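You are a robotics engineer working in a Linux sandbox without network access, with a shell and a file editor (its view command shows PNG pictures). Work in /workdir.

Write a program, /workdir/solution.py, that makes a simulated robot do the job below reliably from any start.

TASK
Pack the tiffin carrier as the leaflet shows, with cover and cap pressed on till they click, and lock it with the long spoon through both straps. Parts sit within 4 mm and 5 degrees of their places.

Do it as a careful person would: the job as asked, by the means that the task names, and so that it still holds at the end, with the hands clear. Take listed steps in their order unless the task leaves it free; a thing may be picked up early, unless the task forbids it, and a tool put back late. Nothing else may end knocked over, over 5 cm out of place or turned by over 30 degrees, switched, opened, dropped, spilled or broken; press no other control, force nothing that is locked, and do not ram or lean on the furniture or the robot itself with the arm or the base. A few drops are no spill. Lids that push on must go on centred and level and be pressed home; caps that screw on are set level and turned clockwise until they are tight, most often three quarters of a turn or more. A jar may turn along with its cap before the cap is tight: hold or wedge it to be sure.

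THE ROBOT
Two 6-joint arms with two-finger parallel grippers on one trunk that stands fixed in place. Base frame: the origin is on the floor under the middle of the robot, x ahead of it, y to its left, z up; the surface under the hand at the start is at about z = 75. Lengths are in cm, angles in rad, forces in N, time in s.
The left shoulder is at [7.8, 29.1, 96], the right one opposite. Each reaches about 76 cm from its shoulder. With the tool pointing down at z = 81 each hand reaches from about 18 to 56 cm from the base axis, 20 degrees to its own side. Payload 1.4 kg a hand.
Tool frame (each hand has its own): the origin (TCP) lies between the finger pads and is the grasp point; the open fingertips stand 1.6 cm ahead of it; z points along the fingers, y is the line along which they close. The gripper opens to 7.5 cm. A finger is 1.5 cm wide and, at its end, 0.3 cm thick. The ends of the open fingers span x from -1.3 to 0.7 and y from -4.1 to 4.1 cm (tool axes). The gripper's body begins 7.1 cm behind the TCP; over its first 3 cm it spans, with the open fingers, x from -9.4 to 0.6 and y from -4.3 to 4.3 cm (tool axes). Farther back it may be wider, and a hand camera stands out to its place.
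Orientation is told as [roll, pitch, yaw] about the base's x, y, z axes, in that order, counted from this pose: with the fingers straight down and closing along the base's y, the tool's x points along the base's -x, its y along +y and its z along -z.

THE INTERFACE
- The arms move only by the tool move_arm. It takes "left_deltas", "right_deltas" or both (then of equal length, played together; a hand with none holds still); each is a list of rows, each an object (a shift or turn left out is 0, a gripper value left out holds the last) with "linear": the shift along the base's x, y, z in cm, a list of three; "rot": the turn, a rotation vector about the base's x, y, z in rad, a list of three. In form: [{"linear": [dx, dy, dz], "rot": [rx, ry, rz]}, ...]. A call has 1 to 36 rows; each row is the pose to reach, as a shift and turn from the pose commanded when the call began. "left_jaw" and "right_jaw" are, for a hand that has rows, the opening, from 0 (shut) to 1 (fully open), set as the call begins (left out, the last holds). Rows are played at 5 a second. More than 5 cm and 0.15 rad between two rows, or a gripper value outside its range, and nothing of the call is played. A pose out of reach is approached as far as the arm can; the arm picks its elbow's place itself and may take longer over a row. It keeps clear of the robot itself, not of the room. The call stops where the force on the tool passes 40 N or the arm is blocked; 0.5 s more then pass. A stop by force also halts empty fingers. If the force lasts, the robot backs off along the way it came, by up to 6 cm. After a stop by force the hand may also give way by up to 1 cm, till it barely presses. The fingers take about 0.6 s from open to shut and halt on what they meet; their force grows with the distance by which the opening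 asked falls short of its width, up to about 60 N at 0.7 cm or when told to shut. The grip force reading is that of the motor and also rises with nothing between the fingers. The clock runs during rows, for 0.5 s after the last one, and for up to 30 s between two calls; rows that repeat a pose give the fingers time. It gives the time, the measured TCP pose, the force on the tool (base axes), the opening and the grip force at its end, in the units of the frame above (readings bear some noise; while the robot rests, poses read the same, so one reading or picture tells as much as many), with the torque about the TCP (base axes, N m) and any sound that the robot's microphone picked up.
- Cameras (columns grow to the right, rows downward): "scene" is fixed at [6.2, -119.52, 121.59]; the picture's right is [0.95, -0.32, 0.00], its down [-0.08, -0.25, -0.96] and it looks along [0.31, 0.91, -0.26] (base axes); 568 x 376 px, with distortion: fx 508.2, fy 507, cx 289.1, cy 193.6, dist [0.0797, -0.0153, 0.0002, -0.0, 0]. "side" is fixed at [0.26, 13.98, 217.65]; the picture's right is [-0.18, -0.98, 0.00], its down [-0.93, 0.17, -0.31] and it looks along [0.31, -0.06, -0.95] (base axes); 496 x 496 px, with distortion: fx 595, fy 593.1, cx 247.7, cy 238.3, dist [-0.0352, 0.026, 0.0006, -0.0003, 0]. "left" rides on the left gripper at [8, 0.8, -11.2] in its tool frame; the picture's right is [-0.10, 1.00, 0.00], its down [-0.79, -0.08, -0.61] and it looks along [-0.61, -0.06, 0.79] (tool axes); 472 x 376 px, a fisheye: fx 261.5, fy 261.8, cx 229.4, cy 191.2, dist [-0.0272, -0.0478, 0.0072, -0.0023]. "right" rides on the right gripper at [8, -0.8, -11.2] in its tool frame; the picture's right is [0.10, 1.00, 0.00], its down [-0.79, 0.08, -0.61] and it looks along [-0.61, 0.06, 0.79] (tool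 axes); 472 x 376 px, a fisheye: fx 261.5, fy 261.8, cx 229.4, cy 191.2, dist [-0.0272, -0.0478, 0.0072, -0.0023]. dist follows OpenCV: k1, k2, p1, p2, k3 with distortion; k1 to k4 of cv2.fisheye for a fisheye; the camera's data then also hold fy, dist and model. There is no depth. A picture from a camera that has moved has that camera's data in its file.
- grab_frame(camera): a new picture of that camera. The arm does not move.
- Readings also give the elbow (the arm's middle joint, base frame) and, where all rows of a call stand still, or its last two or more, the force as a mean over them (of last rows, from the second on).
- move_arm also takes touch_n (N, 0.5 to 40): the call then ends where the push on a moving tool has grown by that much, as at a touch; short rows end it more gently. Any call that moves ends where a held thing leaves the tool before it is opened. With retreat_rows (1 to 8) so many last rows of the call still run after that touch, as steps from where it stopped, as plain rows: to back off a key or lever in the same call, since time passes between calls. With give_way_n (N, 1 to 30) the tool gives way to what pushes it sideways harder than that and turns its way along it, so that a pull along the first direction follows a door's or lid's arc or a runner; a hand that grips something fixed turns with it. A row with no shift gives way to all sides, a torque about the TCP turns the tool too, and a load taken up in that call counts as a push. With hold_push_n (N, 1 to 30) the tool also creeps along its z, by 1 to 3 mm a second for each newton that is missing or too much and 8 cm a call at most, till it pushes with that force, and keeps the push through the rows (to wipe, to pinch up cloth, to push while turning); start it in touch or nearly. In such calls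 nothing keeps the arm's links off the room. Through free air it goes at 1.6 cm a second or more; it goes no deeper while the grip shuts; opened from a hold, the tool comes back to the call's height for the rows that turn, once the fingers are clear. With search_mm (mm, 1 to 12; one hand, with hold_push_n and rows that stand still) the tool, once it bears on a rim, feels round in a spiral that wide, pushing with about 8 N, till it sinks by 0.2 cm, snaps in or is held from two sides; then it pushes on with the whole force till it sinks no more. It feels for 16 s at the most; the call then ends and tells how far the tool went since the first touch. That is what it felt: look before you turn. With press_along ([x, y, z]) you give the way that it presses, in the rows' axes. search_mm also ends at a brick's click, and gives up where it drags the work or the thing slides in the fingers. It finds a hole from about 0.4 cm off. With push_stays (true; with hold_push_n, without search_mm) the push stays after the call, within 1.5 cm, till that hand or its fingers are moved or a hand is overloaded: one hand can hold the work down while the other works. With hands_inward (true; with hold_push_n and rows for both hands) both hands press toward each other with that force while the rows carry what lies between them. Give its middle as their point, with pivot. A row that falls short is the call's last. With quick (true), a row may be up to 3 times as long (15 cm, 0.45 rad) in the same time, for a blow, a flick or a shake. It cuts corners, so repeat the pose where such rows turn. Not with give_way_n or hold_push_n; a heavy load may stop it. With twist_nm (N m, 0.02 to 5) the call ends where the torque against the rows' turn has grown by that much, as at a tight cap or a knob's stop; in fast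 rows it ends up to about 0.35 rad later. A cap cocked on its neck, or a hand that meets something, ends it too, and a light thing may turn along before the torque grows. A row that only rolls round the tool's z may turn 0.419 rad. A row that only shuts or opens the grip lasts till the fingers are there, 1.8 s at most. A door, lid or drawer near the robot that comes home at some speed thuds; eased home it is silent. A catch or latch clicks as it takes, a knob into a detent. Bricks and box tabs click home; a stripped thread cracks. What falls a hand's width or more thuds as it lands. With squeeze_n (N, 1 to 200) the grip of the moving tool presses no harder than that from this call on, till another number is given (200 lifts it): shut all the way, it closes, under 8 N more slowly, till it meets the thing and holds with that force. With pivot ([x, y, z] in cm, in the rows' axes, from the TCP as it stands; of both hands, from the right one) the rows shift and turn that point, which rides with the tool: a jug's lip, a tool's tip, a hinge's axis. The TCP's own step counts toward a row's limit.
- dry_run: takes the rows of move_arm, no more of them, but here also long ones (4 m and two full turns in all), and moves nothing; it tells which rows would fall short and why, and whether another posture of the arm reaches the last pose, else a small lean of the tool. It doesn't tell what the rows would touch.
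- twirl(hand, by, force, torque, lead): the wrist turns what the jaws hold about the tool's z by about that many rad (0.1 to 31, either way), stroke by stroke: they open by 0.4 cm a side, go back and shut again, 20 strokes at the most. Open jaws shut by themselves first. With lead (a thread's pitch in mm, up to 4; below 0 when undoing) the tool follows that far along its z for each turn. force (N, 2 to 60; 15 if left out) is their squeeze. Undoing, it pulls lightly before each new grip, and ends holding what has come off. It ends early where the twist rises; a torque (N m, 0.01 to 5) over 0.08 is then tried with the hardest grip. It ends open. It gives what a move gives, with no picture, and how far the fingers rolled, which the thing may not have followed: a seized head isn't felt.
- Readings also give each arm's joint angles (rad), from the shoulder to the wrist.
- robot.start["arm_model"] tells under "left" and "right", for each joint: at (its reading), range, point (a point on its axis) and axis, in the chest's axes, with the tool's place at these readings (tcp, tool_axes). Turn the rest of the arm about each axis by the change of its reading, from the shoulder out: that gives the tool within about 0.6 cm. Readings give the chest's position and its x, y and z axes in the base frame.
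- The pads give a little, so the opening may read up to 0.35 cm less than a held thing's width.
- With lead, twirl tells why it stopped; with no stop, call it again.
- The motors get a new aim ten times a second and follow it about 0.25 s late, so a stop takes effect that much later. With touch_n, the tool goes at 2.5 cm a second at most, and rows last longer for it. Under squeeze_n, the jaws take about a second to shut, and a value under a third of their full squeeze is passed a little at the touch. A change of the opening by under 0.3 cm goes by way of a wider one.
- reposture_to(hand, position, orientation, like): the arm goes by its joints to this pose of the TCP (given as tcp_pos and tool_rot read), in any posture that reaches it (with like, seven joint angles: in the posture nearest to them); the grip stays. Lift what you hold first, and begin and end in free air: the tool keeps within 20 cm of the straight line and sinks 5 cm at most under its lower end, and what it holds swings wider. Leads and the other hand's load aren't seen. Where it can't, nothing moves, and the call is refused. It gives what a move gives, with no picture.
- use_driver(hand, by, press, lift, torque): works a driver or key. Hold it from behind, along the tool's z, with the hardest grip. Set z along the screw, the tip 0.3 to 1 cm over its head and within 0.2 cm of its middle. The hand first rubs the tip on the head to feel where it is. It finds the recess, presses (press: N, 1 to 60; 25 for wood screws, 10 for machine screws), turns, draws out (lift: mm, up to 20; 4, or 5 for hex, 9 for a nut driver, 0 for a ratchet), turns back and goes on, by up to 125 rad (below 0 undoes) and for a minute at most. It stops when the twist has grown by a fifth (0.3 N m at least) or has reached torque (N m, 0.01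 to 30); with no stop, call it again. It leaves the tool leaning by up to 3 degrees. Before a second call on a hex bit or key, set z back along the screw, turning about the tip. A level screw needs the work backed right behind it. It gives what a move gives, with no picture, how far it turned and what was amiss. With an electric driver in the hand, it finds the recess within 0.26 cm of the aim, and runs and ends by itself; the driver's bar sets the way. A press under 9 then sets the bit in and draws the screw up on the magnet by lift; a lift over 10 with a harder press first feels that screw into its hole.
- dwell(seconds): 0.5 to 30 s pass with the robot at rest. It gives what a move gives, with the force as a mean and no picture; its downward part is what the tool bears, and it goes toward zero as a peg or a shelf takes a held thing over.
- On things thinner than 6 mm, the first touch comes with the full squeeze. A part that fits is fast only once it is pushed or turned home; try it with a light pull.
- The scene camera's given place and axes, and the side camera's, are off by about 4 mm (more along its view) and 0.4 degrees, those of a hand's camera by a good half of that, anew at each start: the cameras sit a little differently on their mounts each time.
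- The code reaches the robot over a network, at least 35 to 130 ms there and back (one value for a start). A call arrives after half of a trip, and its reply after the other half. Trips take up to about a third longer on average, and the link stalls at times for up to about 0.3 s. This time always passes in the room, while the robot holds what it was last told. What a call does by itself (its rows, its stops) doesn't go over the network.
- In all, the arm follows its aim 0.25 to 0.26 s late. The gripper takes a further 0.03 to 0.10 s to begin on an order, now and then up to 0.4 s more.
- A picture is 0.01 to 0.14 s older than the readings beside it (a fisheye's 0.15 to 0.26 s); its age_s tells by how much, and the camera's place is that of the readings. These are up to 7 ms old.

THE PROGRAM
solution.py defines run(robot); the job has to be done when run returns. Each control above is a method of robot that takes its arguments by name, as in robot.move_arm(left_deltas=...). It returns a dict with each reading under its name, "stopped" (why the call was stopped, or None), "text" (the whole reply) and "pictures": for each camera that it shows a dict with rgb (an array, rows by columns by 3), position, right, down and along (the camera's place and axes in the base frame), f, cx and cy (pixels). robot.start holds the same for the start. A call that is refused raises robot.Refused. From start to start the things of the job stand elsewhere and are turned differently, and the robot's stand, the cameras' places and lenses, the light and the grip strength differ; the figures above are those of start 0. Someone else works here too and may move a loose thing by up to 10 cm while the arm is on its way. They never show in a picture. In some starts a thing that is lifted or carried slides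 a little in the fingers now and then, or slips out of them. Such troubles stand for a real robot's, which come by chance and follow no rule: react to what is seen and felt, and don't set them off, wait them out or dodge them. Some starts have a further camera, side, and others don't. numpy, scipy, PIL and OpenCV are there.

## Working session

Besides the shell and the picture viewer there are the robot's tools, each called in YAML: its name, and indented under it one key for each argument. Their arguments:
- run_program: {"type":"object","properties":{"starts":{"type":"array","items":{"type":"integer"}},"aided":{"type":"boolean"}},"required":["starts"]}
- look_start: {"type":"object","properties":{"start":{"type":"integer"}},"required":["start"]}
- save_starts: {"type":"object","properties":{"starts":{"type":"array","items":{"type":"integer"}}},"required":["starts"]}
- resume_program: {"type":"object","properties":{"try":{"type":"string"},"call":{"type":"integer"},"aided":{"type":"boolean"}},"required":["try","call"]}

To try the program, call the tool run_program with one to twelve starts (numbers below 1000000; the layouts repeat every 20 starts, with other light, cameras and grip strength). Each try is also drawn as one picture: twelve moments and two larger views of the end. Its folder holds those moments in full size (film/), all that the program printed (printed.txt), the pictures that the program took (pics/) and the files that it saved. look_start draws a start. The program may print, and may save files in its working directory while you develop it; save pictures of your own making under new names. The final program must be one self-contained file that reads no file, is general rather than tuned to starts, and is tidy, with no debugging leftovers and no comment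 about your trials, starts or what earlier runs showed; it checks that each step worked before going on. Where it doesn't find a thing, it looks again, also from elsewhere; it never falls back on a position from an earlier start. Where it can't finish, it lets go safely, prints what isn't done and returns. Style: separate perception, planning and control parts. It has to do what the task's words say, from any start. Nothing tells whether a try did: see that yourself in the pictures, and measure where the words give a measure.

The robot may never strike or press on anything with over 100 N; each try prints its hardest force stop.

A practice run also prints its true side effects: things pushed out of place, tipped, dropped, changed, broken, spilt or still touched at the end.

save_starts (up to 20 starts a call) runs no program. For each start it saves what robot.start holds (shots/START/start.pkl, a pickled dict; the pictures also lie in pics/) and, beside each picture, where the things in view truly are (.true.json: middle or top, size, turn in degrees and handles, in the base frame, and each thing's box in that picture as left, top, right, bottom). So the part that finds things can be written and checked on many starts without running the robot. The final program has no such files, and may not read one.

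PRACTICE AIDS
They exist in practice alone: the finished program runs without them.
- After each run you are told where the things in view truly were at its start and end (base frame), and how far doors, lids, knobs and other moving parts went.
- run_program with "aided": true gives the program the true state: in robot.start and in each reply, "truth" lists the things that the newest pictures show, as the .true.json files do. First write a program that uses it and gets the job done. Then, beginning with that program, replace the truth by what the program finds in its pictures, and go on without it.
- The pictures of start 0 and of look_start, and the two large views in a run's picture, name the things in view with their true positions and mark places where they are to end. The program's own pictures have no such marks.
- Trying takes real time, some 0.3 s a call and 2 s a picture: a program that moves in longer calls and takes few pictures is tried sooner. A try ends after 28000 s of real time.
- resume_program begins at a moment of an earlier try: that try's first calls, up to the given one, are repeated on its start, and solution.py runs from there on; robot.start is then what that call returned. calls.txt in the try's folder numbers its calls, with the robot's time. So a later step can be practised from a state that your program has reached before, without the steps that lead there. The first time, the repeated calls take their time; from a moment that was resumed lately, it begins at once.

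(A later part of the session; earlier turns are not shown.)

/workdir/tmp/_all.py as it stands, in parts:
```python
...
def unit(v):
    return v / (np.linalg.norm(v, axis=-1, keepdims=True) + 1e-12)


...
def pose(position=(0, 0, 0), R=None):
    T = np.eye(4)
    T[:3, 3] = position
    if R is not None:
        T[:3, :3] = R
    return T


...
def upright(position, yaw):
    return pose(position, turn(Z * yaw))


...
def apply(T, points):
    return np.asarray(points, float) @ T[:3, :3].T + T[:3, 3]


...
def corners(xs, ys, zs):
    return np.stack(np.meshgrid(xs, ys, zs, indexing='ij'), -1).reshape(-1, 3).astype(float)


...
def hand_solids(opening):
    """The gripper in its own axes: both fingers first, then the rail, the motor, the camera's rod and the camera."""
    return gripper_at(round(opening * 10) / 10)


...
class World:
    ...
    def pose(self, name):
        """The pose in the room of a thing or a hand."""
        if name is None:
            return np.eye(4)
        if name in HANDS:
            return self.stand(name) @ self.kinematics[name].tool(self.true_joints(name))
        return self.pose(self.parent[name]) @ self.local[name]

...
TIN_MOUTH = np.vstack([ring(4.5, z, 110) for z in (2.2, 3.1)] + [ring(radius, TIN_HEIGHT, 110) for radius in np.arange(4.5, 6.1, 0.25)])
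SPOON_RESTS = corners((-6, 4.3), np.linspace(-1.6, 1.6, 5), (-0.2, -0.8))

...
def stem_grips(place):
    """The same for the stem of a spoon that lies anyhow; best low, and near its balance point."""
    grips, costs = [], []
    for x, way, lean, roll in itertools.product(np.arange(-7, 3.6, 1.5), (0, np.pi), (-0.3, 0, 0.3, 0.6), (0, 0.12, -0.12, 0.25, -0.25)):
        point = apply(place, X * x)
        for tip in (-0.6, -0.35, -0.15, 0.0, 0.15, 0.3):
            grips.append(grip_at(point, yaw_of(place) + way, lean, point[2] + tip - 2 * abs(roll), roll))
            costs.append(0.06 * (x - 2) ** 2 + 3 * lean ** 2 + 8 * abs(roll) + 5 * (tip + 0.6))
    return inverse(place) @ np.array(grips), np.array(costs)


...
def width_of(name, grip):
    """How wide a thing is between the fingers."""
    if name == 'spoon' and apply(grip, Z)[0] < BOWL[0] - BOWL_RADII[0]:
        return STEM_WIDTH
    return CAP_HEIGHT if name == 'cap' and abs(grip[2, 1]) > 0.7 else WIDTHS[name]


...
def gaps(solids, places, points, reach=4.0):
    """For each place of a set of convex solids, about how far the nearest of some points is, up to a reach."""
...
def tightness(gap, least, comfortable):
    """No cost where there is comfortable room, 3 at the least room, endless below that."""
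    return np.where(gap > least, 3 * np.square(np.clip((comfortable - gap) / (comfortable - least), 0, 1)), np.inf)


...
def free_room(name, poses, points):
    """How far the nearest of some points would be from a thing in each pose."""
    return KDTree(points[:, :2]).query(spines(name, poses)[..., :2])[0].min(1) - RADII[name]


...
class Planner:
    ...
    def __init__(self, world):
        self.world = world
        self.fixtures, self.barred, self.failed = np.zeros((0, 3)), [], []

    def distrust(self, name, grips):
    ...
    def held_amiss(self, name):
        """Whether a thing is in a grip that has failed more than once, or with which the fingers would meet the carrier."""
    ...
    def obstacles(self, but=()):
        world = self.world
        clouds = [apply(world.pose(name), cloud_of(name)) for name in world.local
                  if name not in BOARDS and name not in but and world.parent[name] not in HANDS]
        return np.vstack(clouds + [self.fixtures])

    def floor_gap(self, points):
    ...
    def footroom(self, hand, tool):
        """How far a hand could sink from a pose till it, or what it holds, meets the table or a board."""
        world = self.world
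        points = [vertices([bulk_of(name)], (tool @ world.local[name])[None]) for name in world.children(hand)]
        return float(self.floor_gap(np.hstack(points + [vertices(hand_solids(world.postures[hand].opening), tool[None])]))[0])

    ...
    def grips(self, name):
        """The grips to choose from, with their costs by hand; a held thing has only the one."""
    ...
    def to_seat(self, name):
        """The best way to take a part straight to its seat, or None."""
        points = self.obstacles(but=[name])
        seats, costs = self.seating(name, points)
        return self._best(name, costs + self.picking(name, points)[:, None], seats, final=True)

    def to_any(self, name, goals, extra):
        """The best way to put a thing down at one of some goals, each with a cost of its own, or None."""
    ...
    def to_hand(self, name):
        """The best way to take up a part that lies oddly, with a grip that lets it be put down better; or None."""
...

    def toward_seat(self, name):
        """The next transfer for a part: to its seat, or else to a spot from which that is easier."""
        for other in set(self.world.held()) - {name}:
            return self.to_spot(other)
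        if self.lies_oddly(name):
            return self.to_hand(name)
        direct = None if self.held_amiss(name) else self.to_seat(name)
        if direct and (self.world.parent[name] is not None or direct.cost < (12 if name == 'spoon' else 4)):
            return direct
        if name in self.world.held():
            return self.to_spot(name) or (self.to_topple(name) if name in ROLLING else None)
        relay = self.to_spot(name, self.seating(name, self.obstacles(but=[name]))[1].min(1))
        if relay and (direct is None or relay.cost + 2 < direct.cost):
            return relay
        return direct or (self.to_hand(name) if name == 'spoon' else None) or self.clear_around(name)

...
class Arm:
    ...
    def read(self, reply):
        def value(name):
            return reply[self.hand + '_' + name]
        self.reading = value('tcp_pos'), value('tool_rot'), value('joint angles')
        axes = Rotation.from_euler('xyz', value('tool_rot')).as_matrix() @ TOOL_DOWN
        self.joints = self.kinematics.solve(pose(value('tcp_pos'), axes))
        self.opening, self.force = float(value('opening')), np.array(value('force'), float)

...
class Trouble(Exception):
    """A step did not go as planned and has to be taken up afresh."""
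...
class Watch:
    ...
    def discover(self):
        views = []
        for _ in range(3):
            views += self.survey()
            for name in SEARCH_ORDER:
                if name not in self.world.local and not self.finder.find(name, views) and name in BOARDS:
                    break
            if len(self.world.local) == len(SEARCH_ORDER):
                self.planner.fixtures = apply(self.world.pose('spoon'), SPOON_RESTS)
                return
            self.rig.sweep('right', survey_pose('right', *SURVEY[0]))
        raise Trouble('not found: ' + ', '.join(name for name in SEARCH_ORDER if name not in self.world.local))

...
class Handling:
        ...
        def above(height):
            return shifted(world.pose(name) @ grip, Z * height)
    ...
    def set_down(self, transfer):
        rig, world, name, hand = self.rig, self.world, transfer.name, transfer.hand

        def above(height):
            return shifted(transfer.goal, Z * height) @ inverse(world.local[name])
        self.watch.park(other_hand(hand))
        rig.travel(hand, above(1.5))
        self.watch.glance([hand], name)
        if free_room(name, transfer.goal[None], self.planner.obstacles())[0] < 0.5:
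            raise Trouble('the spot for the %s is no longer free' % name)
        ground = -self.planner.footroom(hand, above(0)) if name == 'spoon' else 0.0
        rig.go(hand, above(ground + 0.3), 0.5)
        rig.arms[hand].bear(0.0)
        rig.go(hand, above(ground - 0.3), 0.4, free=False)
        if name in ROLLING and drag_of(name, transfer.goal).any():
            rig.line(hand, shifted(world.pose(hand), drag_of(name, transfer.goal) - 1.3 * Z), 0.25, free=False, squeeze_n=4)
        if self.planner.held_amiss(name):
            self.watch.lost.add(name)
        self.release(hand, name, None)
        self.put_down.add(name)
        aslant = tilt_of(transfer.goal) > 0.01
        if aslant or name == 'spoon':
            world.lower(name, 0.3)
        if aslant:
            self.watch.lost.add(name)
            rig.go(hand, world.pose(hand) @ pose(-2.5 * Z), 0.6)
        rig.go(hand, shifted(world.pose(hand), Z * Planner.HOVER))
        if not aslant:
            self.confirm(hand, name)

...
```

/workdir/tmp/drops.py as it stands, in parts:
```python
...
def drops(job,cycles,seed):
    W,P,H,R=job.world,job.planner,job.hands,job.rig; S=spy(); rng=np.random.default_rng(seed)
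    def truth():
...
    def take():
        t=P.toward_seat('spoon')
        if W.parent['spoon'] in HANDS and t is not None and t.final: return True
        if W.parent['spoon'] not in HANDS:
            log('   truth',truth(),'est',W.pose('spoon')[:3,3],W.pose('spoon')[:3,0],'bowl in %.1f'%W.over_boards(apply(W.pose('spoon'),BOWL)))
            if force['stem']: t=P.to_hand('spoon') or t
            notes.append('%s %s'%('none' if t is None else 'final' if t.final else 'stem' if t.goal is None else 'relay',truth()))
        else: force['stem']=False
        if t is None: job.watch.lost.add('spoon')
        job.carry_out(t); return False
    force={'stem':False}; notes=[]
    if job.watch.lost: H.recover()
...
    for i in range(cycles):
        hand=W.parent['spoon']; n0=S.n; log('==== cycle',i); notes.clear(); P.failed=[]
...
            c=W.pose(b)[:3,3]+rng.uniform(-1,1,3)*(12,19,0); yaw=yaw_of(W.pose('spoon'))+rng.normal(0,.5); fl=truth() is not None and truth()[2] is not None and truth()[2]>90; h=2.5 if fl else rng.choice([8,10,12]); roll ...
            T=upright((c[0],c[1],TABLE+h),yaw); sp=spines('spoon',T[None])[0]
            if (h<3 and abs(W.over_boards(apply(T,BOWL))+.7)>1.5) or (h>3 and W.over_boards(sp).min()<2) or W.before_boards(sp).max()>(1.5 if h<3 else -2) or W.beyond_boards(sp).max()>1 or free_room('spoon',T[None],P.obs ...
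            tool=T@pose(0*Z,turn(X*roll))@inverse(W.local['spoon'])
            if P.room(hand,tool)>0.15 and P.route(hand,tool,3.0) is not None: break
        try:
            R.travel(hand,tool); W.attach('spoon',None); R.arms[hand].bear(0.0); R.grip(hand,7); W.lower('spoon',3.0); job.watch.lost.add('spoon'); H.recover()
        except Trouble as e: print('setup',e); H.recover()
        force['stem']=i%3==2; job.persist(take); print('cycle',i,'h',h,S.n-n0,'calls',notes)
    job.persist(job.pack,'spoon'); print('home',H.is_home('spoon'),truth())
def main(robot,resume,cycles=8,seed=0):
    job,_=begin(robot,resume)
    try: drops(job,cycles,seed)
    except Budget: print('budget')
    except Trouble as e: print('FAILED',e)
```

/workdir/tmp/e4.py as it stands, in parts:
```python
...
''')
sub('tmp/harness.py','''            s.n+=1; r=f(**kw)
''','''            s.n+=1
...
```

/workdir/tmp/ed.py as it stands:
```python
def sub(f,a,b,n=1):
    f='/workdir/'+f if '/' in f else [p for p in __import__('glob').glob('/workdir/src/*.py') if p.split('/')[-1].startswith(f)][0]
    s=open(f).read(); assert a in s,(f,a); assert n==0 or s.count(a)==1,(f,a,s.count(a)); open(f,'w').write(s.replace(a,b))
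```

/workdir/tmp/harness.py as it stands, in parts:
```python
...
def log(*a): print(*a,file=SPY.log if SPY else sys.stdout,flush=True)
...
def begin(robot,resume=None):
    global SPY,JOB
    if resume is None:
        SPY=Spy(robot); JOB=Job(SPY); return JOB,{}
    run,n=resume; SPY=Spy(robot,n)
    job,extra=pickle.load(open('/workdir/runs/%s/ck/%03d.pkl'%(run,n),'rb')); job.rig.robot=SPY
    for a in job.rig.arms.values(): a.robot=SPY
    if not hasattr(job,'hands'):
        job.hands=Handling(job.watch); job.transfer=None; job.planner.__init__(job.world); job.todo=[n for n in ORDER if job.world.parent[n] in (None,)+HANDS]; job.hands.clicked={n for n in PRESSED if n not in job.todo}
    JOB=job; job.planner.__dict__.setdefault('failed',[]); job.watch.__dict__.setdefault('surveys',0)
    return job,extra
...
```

```bash
cd /workdir; cat > tmp/y9.py <<'E'
import re,sys,numpy as np
for run in sys.argv[1:]:
    L=open(f'/workdir/runs/{run}/calls.log').read().split('\n'); kind=''
    for i,l in enumerate(L):
        if l.startswith('== pick'): kind='stem' if 'odd' in l else 'bowl'
        if l.startswith('   truth'): tr=l[9:].split('est')[0]
        if l.startswith('   sunk'):
            a,b=[[np.array(eval(x)) for x in re.findall(r'\[[-\d., ]+\]',m)[:2]]+[float(re.findall(r'\] ([\d.]+) ',m)[-1])] for m in (L[i-1],L[i+1])]
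            print(kind,tr,'sunk',l.split()[-4] if 0 else np.array(l[9:-1].split(),float)[2],'F %.1f -> %.1f'%(a[1][2],b[1][2]),'moved',(b[0]-a[0]).round(2),'open',b[2])
E
python tmp/y9.py 045_start60 046_start60; grep -n "def grip" -A16 src/l_rig.py; grep -n "def line" -A24 src/l_rig.py;  grep -n "def go" -A16 src/l_rig.py
```

```text
stem ([55.1, -30.2, 75.3], -95.0, 22)  sunk 0.04 F 2.8 -> 2.5 moved [ 0.05  0.04 -0.02] open 0.68
bowl ([41.7, -29.6, 76.0], -60.0, 2)  sunk 0.22 F 3.6 -> 3.2 moved [-0.02  0.    0.02] open 3.02
stem ([50.2, -33.1, 75.7], -38.0, 0)  sunk 0.2 F 1.1 -> 2.6 moved [-0.08 -0.16 -0.01] open 0.68
bowl ([42.3, -32.6, 76.0], 1.0, 2)  sunk 0.19 F 2.8 -> 3.7 moved [ 0.02  0.03 -0.01] open 3.02
stem ([42.1, -39.7, 75.7], -11.0, 11)  sunk 0.15 F 3.1 -> 4.3 moved [0.07 0.36 0.01] open 0.68
bowl ([41.5, -35.4, 76.0], 0.0, 2)  sunk 0.2 F 1.7 -> 3.8 moved [-0.03  0.01 -0.01] open 3.02
stem ([46.8, -35.7, 76.0], 1.0, 2)  sunk 0.25 F 0.8 -> 1.1 moved [-0.02 -0.07 -0.02] open 0.68
bowl ([41.8, -35.7, 76.0], 1.0, 2)  sunk 0.24 F 1.6 -> 3.1 moved [-0.06  0.06 -0.03] open 3.02
stem ([36.4, -41.4, 75.2], 0.0, 2)  sunk 0.26 F 2.7 -> 1.8 moved [-0.01 -0.13 -0.03] open 0.68
bowl ([41.5, -35.5, 76.0], 1.0, 2)  sunk 0.27 F 1.8 -> 3.9 moved [ 0.    0.06 -0.02] open 3.02
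stem ([50.6, -21.4, 75.7], -24.0, 0)  sunk 0.11 F 2.7 -> 3.0 moved [-0.01 -0.29 -0.02] open 0.68
bowl ([41.7, -29.8, 76.0], -60.0, 2)  sunk 0.3 F 3.6 -> 2.8 moved [ 0.04 -0.01  0.  ] open 3.02
bowl ([48.8, -35.1, 75.7], -10.0, 0)  sunk 0.3 F 2.2 -> 1.5 moved [0.01 0.03 0.  ] open 2.88
bowl ([38.6, -26.8, 76.0], -89.0, 2)  sunk 0.29 F 2.6 -> 2.0 moved [ 0.13 -0.01 -0.07] open 2.92
stem ([32.8, -29.0, 75.7], -131.0, 0)  sunk 0.31 F 3.0 -> 3.1 moved [ 0.11 -0.05 -0.01] open 0.68
bowl ([35.8, -26.4, 76.0], -89.0, 2)  sunk 0.29 F 3.7 -> 4.0 moved [0.02 0.   0.  ] open 2.92
bowl ([38.7, -35.0, 75.7], -108.0, 0)  sunk 0.36 F 2.2 -> 2.0 moved [ 0.   -0.01  0.01] open 2.92
stem ([55.1, -30.2, 75.3], -95.0, 22)  sunk -0.05 F 1.9 -> 2.1 moved [ 0.06  0.07 -0.05] open 0.68
bowl ([41.6, -29.6, 76.0], -61.0, 2)  sunk 0.14 F 2.6 -> 2.3 moved [0.07 0.   0.  ] open 3.02
bowl ([40.9, -30.6, 76.2], -46.0, 180)  sunk 0.17 F 1.4 -> 5.0 moved [ 0.52 -0.02  0.63] open 0.0
bowl ([41.0, -31.3, 76.2], -41.0, 180)  sunk 0.19 F 3.2 -> 4.1 moved [ 0.04 -0.02  0.03] open 3.02
bowl ([35.5, -33.8, 76.2], -60.0, 180)  sunk 0.2 F 2.8 -> 3.0 moved [ 0.2   0.   -0.01] open 3.02
stem ([47.4, -20.5, 76.2], -23.0, 180)  sunk 0.38 F 1.1 -> 3.2 moved [-0.05 -0.11  0.02] open 0.68
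bowl ([38.6, -20.7, 76.2], 90.0, 180)  sunk 0.14 F 2.2 -> 4.0 moved [0.86 0.21 0.65] open 0.0
bowl ([40.5, -20.1, 76.2], 89.0, 180)  sunk 0.11 F 5.1 -> 6.0 moved [0.38 0.09 0.62] open 0.0
bowl ([41.0, -19.8, 76.2], 90.0, 180)  sunk 0.1 F 3.6 -> 5.1 moved [0.4  0.16 0.61] open 0.0
bowl ([40.9, -19.5, 76.2], 89.0, 180)  sunk 0.12 F 4.4 -> 4.4 moved [0.52 0.23 0.49] open 0.0
bowl ([40.9, -19.2, 76.2], 90.0, 180)  sunk 0.11 F 2.2 -> 3.7 moved [0.53 0.31 0.51] open 0.0
bowl ([42.9, -18.1, 76.2], 102.0, 180)  sunk 0.18 F 3.8 -> 3.8 moved [0.02 0.   0.  ] open 2.88
bowl ([35.5, -20.7, 76.2], 90.0, 180)  sunk 0.2 F 0.2 -> 3.4 moved [ 0.17 -0.24  0.41] open 0.0
bowl ([37.2, -21.0, 76.2], 97.0, 180)  sunk 0.31 F 0.6 -> -0.1 moved [ 0.2  -0.31  0.67] open 0.0
bowl ([37.0, -22.1, 76.2], 102.0, 180)  sunk 0.3 F 2.9 -> 5.2 moved [0.32 0.26 0.48] open 0.0
bowl ([35.9, -22.6, 76.2], 89.0, 180)  sunk 0.17 F 3.6 -> 2.9 moved [ 0.31 -0.3  -0.01] open 0.0
bowl ([39.9, -21.6, 76.2], 100.0, 180)  sunk 0.25 F 1.7 -> 2.7 moved [ 0.3  -0.49  0.6 ] open 0.0
bowl ([40.1, -22.4, 76.2], 101.0, 180)  sunk 0.19 F 1.8 -> 1.2 moved [ 0.55 -0.68  0.43] open 0.0
bowl ([42.2, -23.1, 76.2], 112.0, 180)  sunk 0.24 F 2.7 -> 5.2 moved [ 0.08 -0.02  0.45] open 0.0
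bowl ([43.4, -23.2, 76.2], 117.0, 180)  sunk 0.23 F 1.6 -> 1.7 moved [-0.11 -0.04 -0.01] open 2.88
bowl ([32.2, -29.0, 76.2], 100.0, 180)  sunk -0.02 F 9.0 -> 0.0 moved [2.55 0.52 0.82] open 0.0
bowl ([35.6, -28.5, 76.2], 101.0, 180)  sunk 0.26 F 2.7 -> 4.5 moved [ 0.03  0.02 -0.01] open 2.88
stem ([51.9, -42.1, 76.2], 69.0, 180)  sunk 0.28 F 1.9 -> 0.4 moved [ 0.09 -0.03 -0.02] open 0.68
bowl ([38.9, -26.6, 76.2], 120.0, 180)  sunk 0.22 F 2.2 -> 3.4 moved [ 0.03  0.03 -0.01] open 2.88
stem ([35.0, -33.6, 76.2], 123.0, 180)  sunk 0.03 F 2.8 -> 2.3 moved [-0.09  0.01 -0.03] open 0.68
bowl ([35.9, -26.4, 76.2], -90.0, 180)  sunk 0.25 F 3.7 -> 3.2 moved [ 0.04 -0.03 -0.01] open 2.88
stem ([30.1, -14.4, 75.9], -96.0, 177)  sunk 0.25 F 2.0 -> 5.3 moved [0.33 0.02 0.07] open 0.65
bowl ([35.6, -20.5, 76.2], -90.0, 180)  sunk 0.23 F 3.1 -> 3.7 moved [-0.04 -0.01  0.  ] open 2.88
bowl ([32.8, -21.8, 76.2], -106.0, 180)  sunk 0.01 F 10.7 -> 6.0 moved [ 0.59 -0.09  0.04] open 2.88
125:    def grip(self, hand, opening, **options):
126-        stopped = self.arms[hand].grip(opening, **options)
127-        self.sync()
128-        return stopped
129-
130-    def press(self, hand, force, point):
131-        stopped = self.arms[hand].press(force, point)
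132-        self.sync()
133-        return stopped
134-
135-    def offset(self, hand, target, focus):
136-        """The twist, at a pose that rides with the tool, that is still missing to a target."""
137-        return twist_between(self.world.pose(hand) @ focus, target @ focus)
138-
139-    def trim(self, hand, target, focus, tolerances, onward, tries=10):
140-        """Sticking joints can't creep: backs off those that matter and brings them up again, from the side that suits the way onward.
141-        Tells whether the hand had to move."""
62:    def line(self, hand, target, speed=1.5, **options):
63-        start = self.world.pose(hand)
64-        return self.play(hand, np.array([blend(start, target, s) for s in np.linspace(0, 1, 12)]), speed, **options)
65-
66-    def go(self, hand, target, speed=1.5, **options):
67-        stopped = self.line(hand, target, speed, **options)
68-        if stopped:
69-            raise Trouble(stopped)
70-
71-    def sweep(self, hand, target):
72-        """Moves high above everything, where no route is needed."""
73-        start, end = (self.planner.joints(hand, tool) for tool in (self.world.pose(hand), target))
74-        self.play(hand, self.world.stand(hand) @ self.world.kinematics[hand].tool(np.linspace(start, end, 12)), 3.2)
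75-
76-    def steady(self, hand):
77-        if self.arms[hand].astray:
78-            self.arms[hand].recall()
79-            self.sync()
80-
81-    def rehearse(self, *moves):
82-        """Asks the robot whether its arms would get through some moves (hand, poses), one after the other; bars the pose where not."""
83-        commands, steps, count = {hand: [arm.command] for hand, arm in self.arms.items()}, [], Arm.MOST_ROWS // len(moves)
84-        for mover, tools in moves:
85-            tools = tools[np.linspace(0, len(tools) - 1, count).astype(int)]
86-            steps += [(mover, tool) for tool in tools]
66:    def go(self, hand, target, speed=1.5, **options):
67-        stopped = self.line(hand, target, speed, **options)
68-        if stopped:
69-            raise Trouble(stopped)
70-
71-    def sweep(self, hand, target):
72-        """Moves high above everything, where no route is needed."""
73-        start, end = (self.planner.joints(hand, tool) for tool in (self.world.pose(hand), target))
74-        self.play(hand, self.world.stand(hand) @ self.world.kinematics[hand].tool(np.linspace(start, end, 12)), 3.2)
75-
76-    def steady(self, hand):
77-        if self.arms[hand].astray:
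78-            self.arms[hand].recall()
79-            self.sync()
80-
81-    def rehearse(self, *moves):
82-        """Asks the robot whether its arms would get through some moves (hand, poses), one after the other; bars the pose where not."""
```

```bash
cd /workdir/tmp; export OMP_NUM_THREADS=1 OPENBLAS_NUM_THREADS=1; grep -n "fixtures" ../src/*.py | cut -c1-170; cat > e.py <<'E'
from ed import sub
sub('i_',"        self.fixtures, self.barred, self.failed = np.zeros((0, 3)), [], []\n","        self.rests, self.returns, self.barred, self.failed = None, 0, [], []\n")
sub('i_',"        return np.vstack(clouds + [self.fixtures])\n","        rests = np.zeros((0, 3)) if self.rests is None or 'rests' in but else apply(self.rests, SPOON_RESTS)\n        return np.vstack(clouds + [rests])\n")
sub('m_',"self.planner.fixtures = apply(self.world.pose('spoon'), SPOON_RESTS)","self.planner.rests = self.world.pose('spoon') @ pose(-0.3 * X)")
sub('h_',"SPOON_RESTS = corners((-6, 4.3),","SPOON_RESTS = corners((-5.7, 4.6),")
sub('i_','''    def toward_seat(self, name):
''','''    def toward_rests(self):
        """The bowl of a spoon that lies flat is hard to grip: the next transfer that takes it back to its rests by the stem, or None."""
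        if self.held_amiss('spoon'):
            grip = self.grips('spoon')[0]
            room = gaps(hand_solids(width_of('spoon', grip[0])), grip, SPOON_RESTS)
            return self.to_any('spoon', self.rests[None], tightness(room, 0.3, 1.0))
        if self.world.parent['spoon'] is None and self.world.pose('spoon')[2, 3] < self.rests[2, 3] - 0.6 and self.returns < 4:
            self.returns += 1
            return self.to_hand('spoon')
        return None

    def toward_seat(self, name):
''')
sub('i_','''        direct = None if self.held_amiss(name) else self.to_seat(name)
''','''        if name == 'spoon' and (back := self.toward_rests()):
            return back
        direct = None if self.held_amiss(name) else self.to_seat(name)
''')
sub('h_',"costs.append(0.06 * (x - 2) ** 2 + 3 * lean ** 2","costs.append(0.06 * (x - 1.5) ** 2 + 3 * (not -4 < x < 3) + 3 * lean ** 2")
sub('h_',"best low, and near its balance point.","best low, and where it spans its rests.")
sub('h_',"np.arange(-7, 3.6, 1.5), (0, np.pi)","np.arange(-6.5, 3.6, 1.4), (0, np.pi)")
sub('o_','''        if free_room(name, transfer.goal[None], self.planner.obstacles())[0] < 0.5:
            raise Trouble('the spot for the %s is no longer free' % name)
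        ground = -self.planner.footroom(hand, above(0)) if name == 'spoon' else 0.0
''','''        if free_room(name, transfer.goal[None], self.planner.obstacles(but=['rests']))[0] < 0.5:
            raise Trouble('the spot for the %s is no longer free' % name)
        flat = name == 'spoon' and not np.allclose(transfer.goal, self.planner.rests)
        ground = -self.planner.footroom(hand, above(0)) if flat else 0.0
''')
sub('o_',"        if aslant or name == 'spoon':\n","        if aslant or flat:\n")
sub('tmp/harness.py',"    JOB=job; job.planner","    fx=job.planner.__dict__.pop('fixtures',None)\n    if fx is not None:\n        a,b=fx[:10].mean(0),fx[10:].mean(0); u=unit(b-a); job.planner.rests=upright(a+5.7*u+0.5*Z,np.arctan2(u[1],u[0])); job.planner.returns=0; log('rests',job.planner.rests[:3,3])\n    JOB=job; job.planner")
sub('tmp/drops.py',"force['stem']=i%3==2;","P.returns=0;")
sub('tmp/drops.py',"h=2.5 if fl else","h=2.5 if fl and i%4!=3 else")
E
python e.py; python -c "
from dev import *
print(SPOON_RESTS[:11])"; cat > ../solution.py <<'E'
import sys; sys.path.insert(0,'/workdir/tmp')
import drops
def run(robot):
    drops.main(robot,('044_start60',464),9,3)
E
```

```text
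../src/i_plan.py:113:        self.fixtures, self.barred, self.failed = np.zeros((0, 3)), [], []
../src/i_plan.py:151:        return np.vstack(clouds + [self.fixtures])
../src/m_watch.py:46:                self.planner.fixtures = apply(self.world.pose('spoon'), SPOON_RESTS)
[[-5.7 -1.6 -0.2]
 [-5.7 -1.6 -0.8]
 [-5.7 -0.8 -0.2]
 [-5.7 -0.8 -0.8]
 [-5.7  0.  -0.2]
 [-5.7  0.  -0.8]
 [-5.7  0.8 -0.2]
 [-5.7  0.8 -0.8]
 [-5.7  1.6 -0.2]
 [-5.7  1.6 -0.8]
 [ 4.6 -1.6 -0.2]]
```

```bash
cd /workdir; cat solution.py; ls runs | tail -5; wc -l src/*.py; cat tmp/drops.py
```

```text
import sys; sys.path.insert(0,'/workdir/tmp')
import drops
def run(robot):
    drops.main(robot,('044_start60',464),9,3)
042_start83
043_start60
044_start60
045_start60
046_start60
   120 src/a_geometry.py
   182 src/b_shapes.py
   216 src/c_models.py
   203 src/d_fit.py
    98 src/e_kinematics.py
   280 src/f_world.py
   313 src/g_find.py
   160 src/h_grips.py
   515 src/i_plan.py
   141 src/k_arm.py
   166 src/l_rig.py
   133 src/m_watch.py
   139 src/n_fitting.py
   162 src/o_handling.py
   115 src/p_job.py
  2943 total
from harness import *
import harness
def drops(job,cycles,seed):
    W,P,H,R=job.world,job.planner,job.hands,job.rig; S=spy(); rng=np.random.default_rng(seed)
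    def truth():
        t=[t for t in S.things or [] if NAMES.get(t['name'])=='spoon']; return (t[0]['centre'],t[0]['yaw'],t[0].get('tilt')) if t else None
    def take():
        t=P.toward_seat('spoon')
        if W.parent['spoon'] in HANDS and t is not None and t.final: return True
        if W.parent['spoon'] not in HANDS:
            log('   truth',truth(),'est',W.pose('spoon')[:3,3],W.pose('spoon')[:3,0],'bowl in %.1f'%W.over_boards(apply(W.pose('spoon'),BOWL)))
            if force['stem']: t=P.to_hand('spoon') or t
            notes.append('%s %s'%('none' if t is None else 'final' if t.final else 'stem' if t.goal is None else 'relay',truth()))
        else: force['stem']=False
        if t is None: job.watch.lost.add('spoon')
        job.carry_out(t); return False
    force={'stem':False}; notes=[]
    if job.watch.lost: H.recover()
    job.persist(take); print(notes); b=min(BOARDS,key=lambda n:W.pose(n)[1,3])
    for i in range(cycles):
        hand=W.parent['spoon']; n0=S.n; log('==== cycle',i); notes.clear(); P.failed=[]
        for _ in range(3000):
            c=W.pose(b)[:3,3]+rng.uniform(-1,1,3)*(12,19,0); yaw=yaw_of(W.pose('spoon'))+rng.normal(0,.5); fl=truth() is not None and truth()[2] is not None and truth()[2]>90; h=2.5 if fl and i%4!=3 else rng.choice([8,10,12]); roll=rng.choice([-1,1])*rng.uniform(1.3,2.0)*(h>3)
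            T=upright((c[0],c[1],TABLE+h),yaw); sp=spines('spoon',T[None])[0]
            if (h<3 and abs(W.over_boards(apply(T,BOWL))+.7)>1.5) or (h>3 and W.over_boards(sp).min()<2) or W.before_boards(sp).max()>(1.5 if h<3 else -2) or W.beyond_boards(sp).max()>1 or free_room('spoon',T[None],P.obstacles(but=['spoon']))[0]<2: continue
            tool=T@pose(0*Z,turn(X*roll))@inverse(W.local['spoon'])
            if P.room(hand,tool)>0.15 and P.route(hand,tool,3.0) is not None: break
        try:
            R.travel(hand,tool); W.attach('spoon',None); R.arms[hand].bear(0.0); R.grip(hand,7); W.lower('spoon',3.0); job.watch.lost.add('spoon'); H.recover()
        except Trouble as e: print('setup',e); H.recover()
        P.returns=0; job.persist(take); print('cycle',i,'h',h,S.n-n0,'calls',notes)
    job.persist(job.pack,'spoon'); print('home',H.is_home('spoon'),truth())
def main(robot,resume,cycles=8,seed=0):
    job,_=begin(robot,resume)
    try: drops(job,cycles,seed)
    except Budget: print('budget')
    except Trouble as e: print('FAILED',e)
```

resume_program:
  try: "044_start60"
  call: 464
  aided: true

```text
start 60: the program ran to its end; ended at 1680 s after 433 calls; force stops 0; side effects: none; picture: runs/047_start60/film.png
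truly, at the start (base frame, cm): carrier frame middle [47.6, 3.5, 82.6], turned -116.0 degrees; dal tin middle [33.0, 21.8, 77.8], turned -93.0 degrees; rice tin middle [32.0, -16.4, 77.8], turned -171.0 degrees; bread tin middle [32.5, 36.6, 77.8], turned 92.0 degrees; pickle pot middle [45.6, 44.7, 77.1], turned 26.0 degrees; carrier lid middle [33.6, -33.9, 77.8], turned 72.0 degrees; locking spoon middle [48.0, -21.5, 76.9], turned -90.0 degrees; dal cover middle [33.1, 2.6, 75.7], turned 23.0 degrees; pot cap middle [42.5, 33.5, 76.3], turned -20.0 degrees; first tiffin board middle [39.2, 29.4, 75.4], turned -93.0 degrees; tumbler middle [58.0, 19.5, 79.6], turned -90.0 degrees; teaspoon middle [54.5, 33.0, 75.7], turned -84.0 degrees; second tiffin board middle [42.0, -23.5, 76.0], turned -90.0 degrees; mug middle [71.5, 17.5, 79.7], turned 110.0 degrees
truly, at the end (base frame, cm): carrier frame middle [37.0, 0.8, 82.6], turned -90.0 degrees; dal tin middle [36.9, 0.9, 77.4], turned -90.0 degrees; rice tin middle [37.0, 0.7, 81.4], turned -90.0 degrees; bread tin middle [37.0, 0.7, 85.4], turned -91.0 degrees; carrier lid middle [36.8, 0.8, 89.4], turned 90.0 degrees; locking spoon middle [37.0, -0.6, 88.3], turned -90.0 degrees; dal cover middle [36.9, 0.9, 78.4], turned 172.0 degrees; second tiffin board middle [41.9, -23.5, 76.0], turned -90.0 degrees; leaflet middle [69.7, -20.2, 88.3], turned -90.0 degrees; first tiffin board middle [39.2, 29.4, 75.4], turned -93.0 degrees; tumbler middle [58.0, 19.5, 79.6], turned -90.0 degrees; toothpick holder middle [32.8, -46.1, 76.4], turned -46.0 degrees; mug middle [71.5, 17.5, 79.7], turned 110.0 degrees
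['stem ([55.1, -30.2, 75.3], -95.0, 22)', 'final ([48.3, -21.5, 76.9], -89.0, 0)']
setup no clear way for the right hand
cycle 0 h 10 3 calls []
cycle 1 h 8 52 calls ['stem ([43.1, -16.0, 76.2], -51.0, 180)', 'final ([48.2, -20.7, 77.4], -89.0, 180)']
cycle 2 h 2.5 51 calls ['stem ([33.1, -27.4, 76.2], -103.0, 180)', 'final ([48.5, -20.8, 77.4], -90.0, 180)']
setup no clear way for the right hand
cycle 3 h 10 3 calls []
cycle 4 h 2.5 54 calls ['stem ([55.0, -14.8, 75.6], -91.0, 163)', 'final ([48.6, -20.9, 77.4], -89.0, 180)']
cycle 5 h 2.5 52 calls ['stem ([31.9, -32.0, 76.2], -109.0, 180)', 'final ([48.1, -20.8, 77.4], -90.0, 180)']
cycle 6 h 2.5 53 calls ['stem ([34.5, -22.6, 76.2], -123.0, 180)', 'final ([48.2, -20.8, 77.4], -89.0, 180)']
cycle 7 h 12 51 calls ['stem ([43.5, -15.9, 76.0], -54.0, 2)', 'final ([48.0, -21.0, 77.0], -89.0, 1)']
setup no clear way for the right hand
cycle 8 h 8 3 calls []
home True ([37.0, -0.6, 88.3], -90.0, 0)
```

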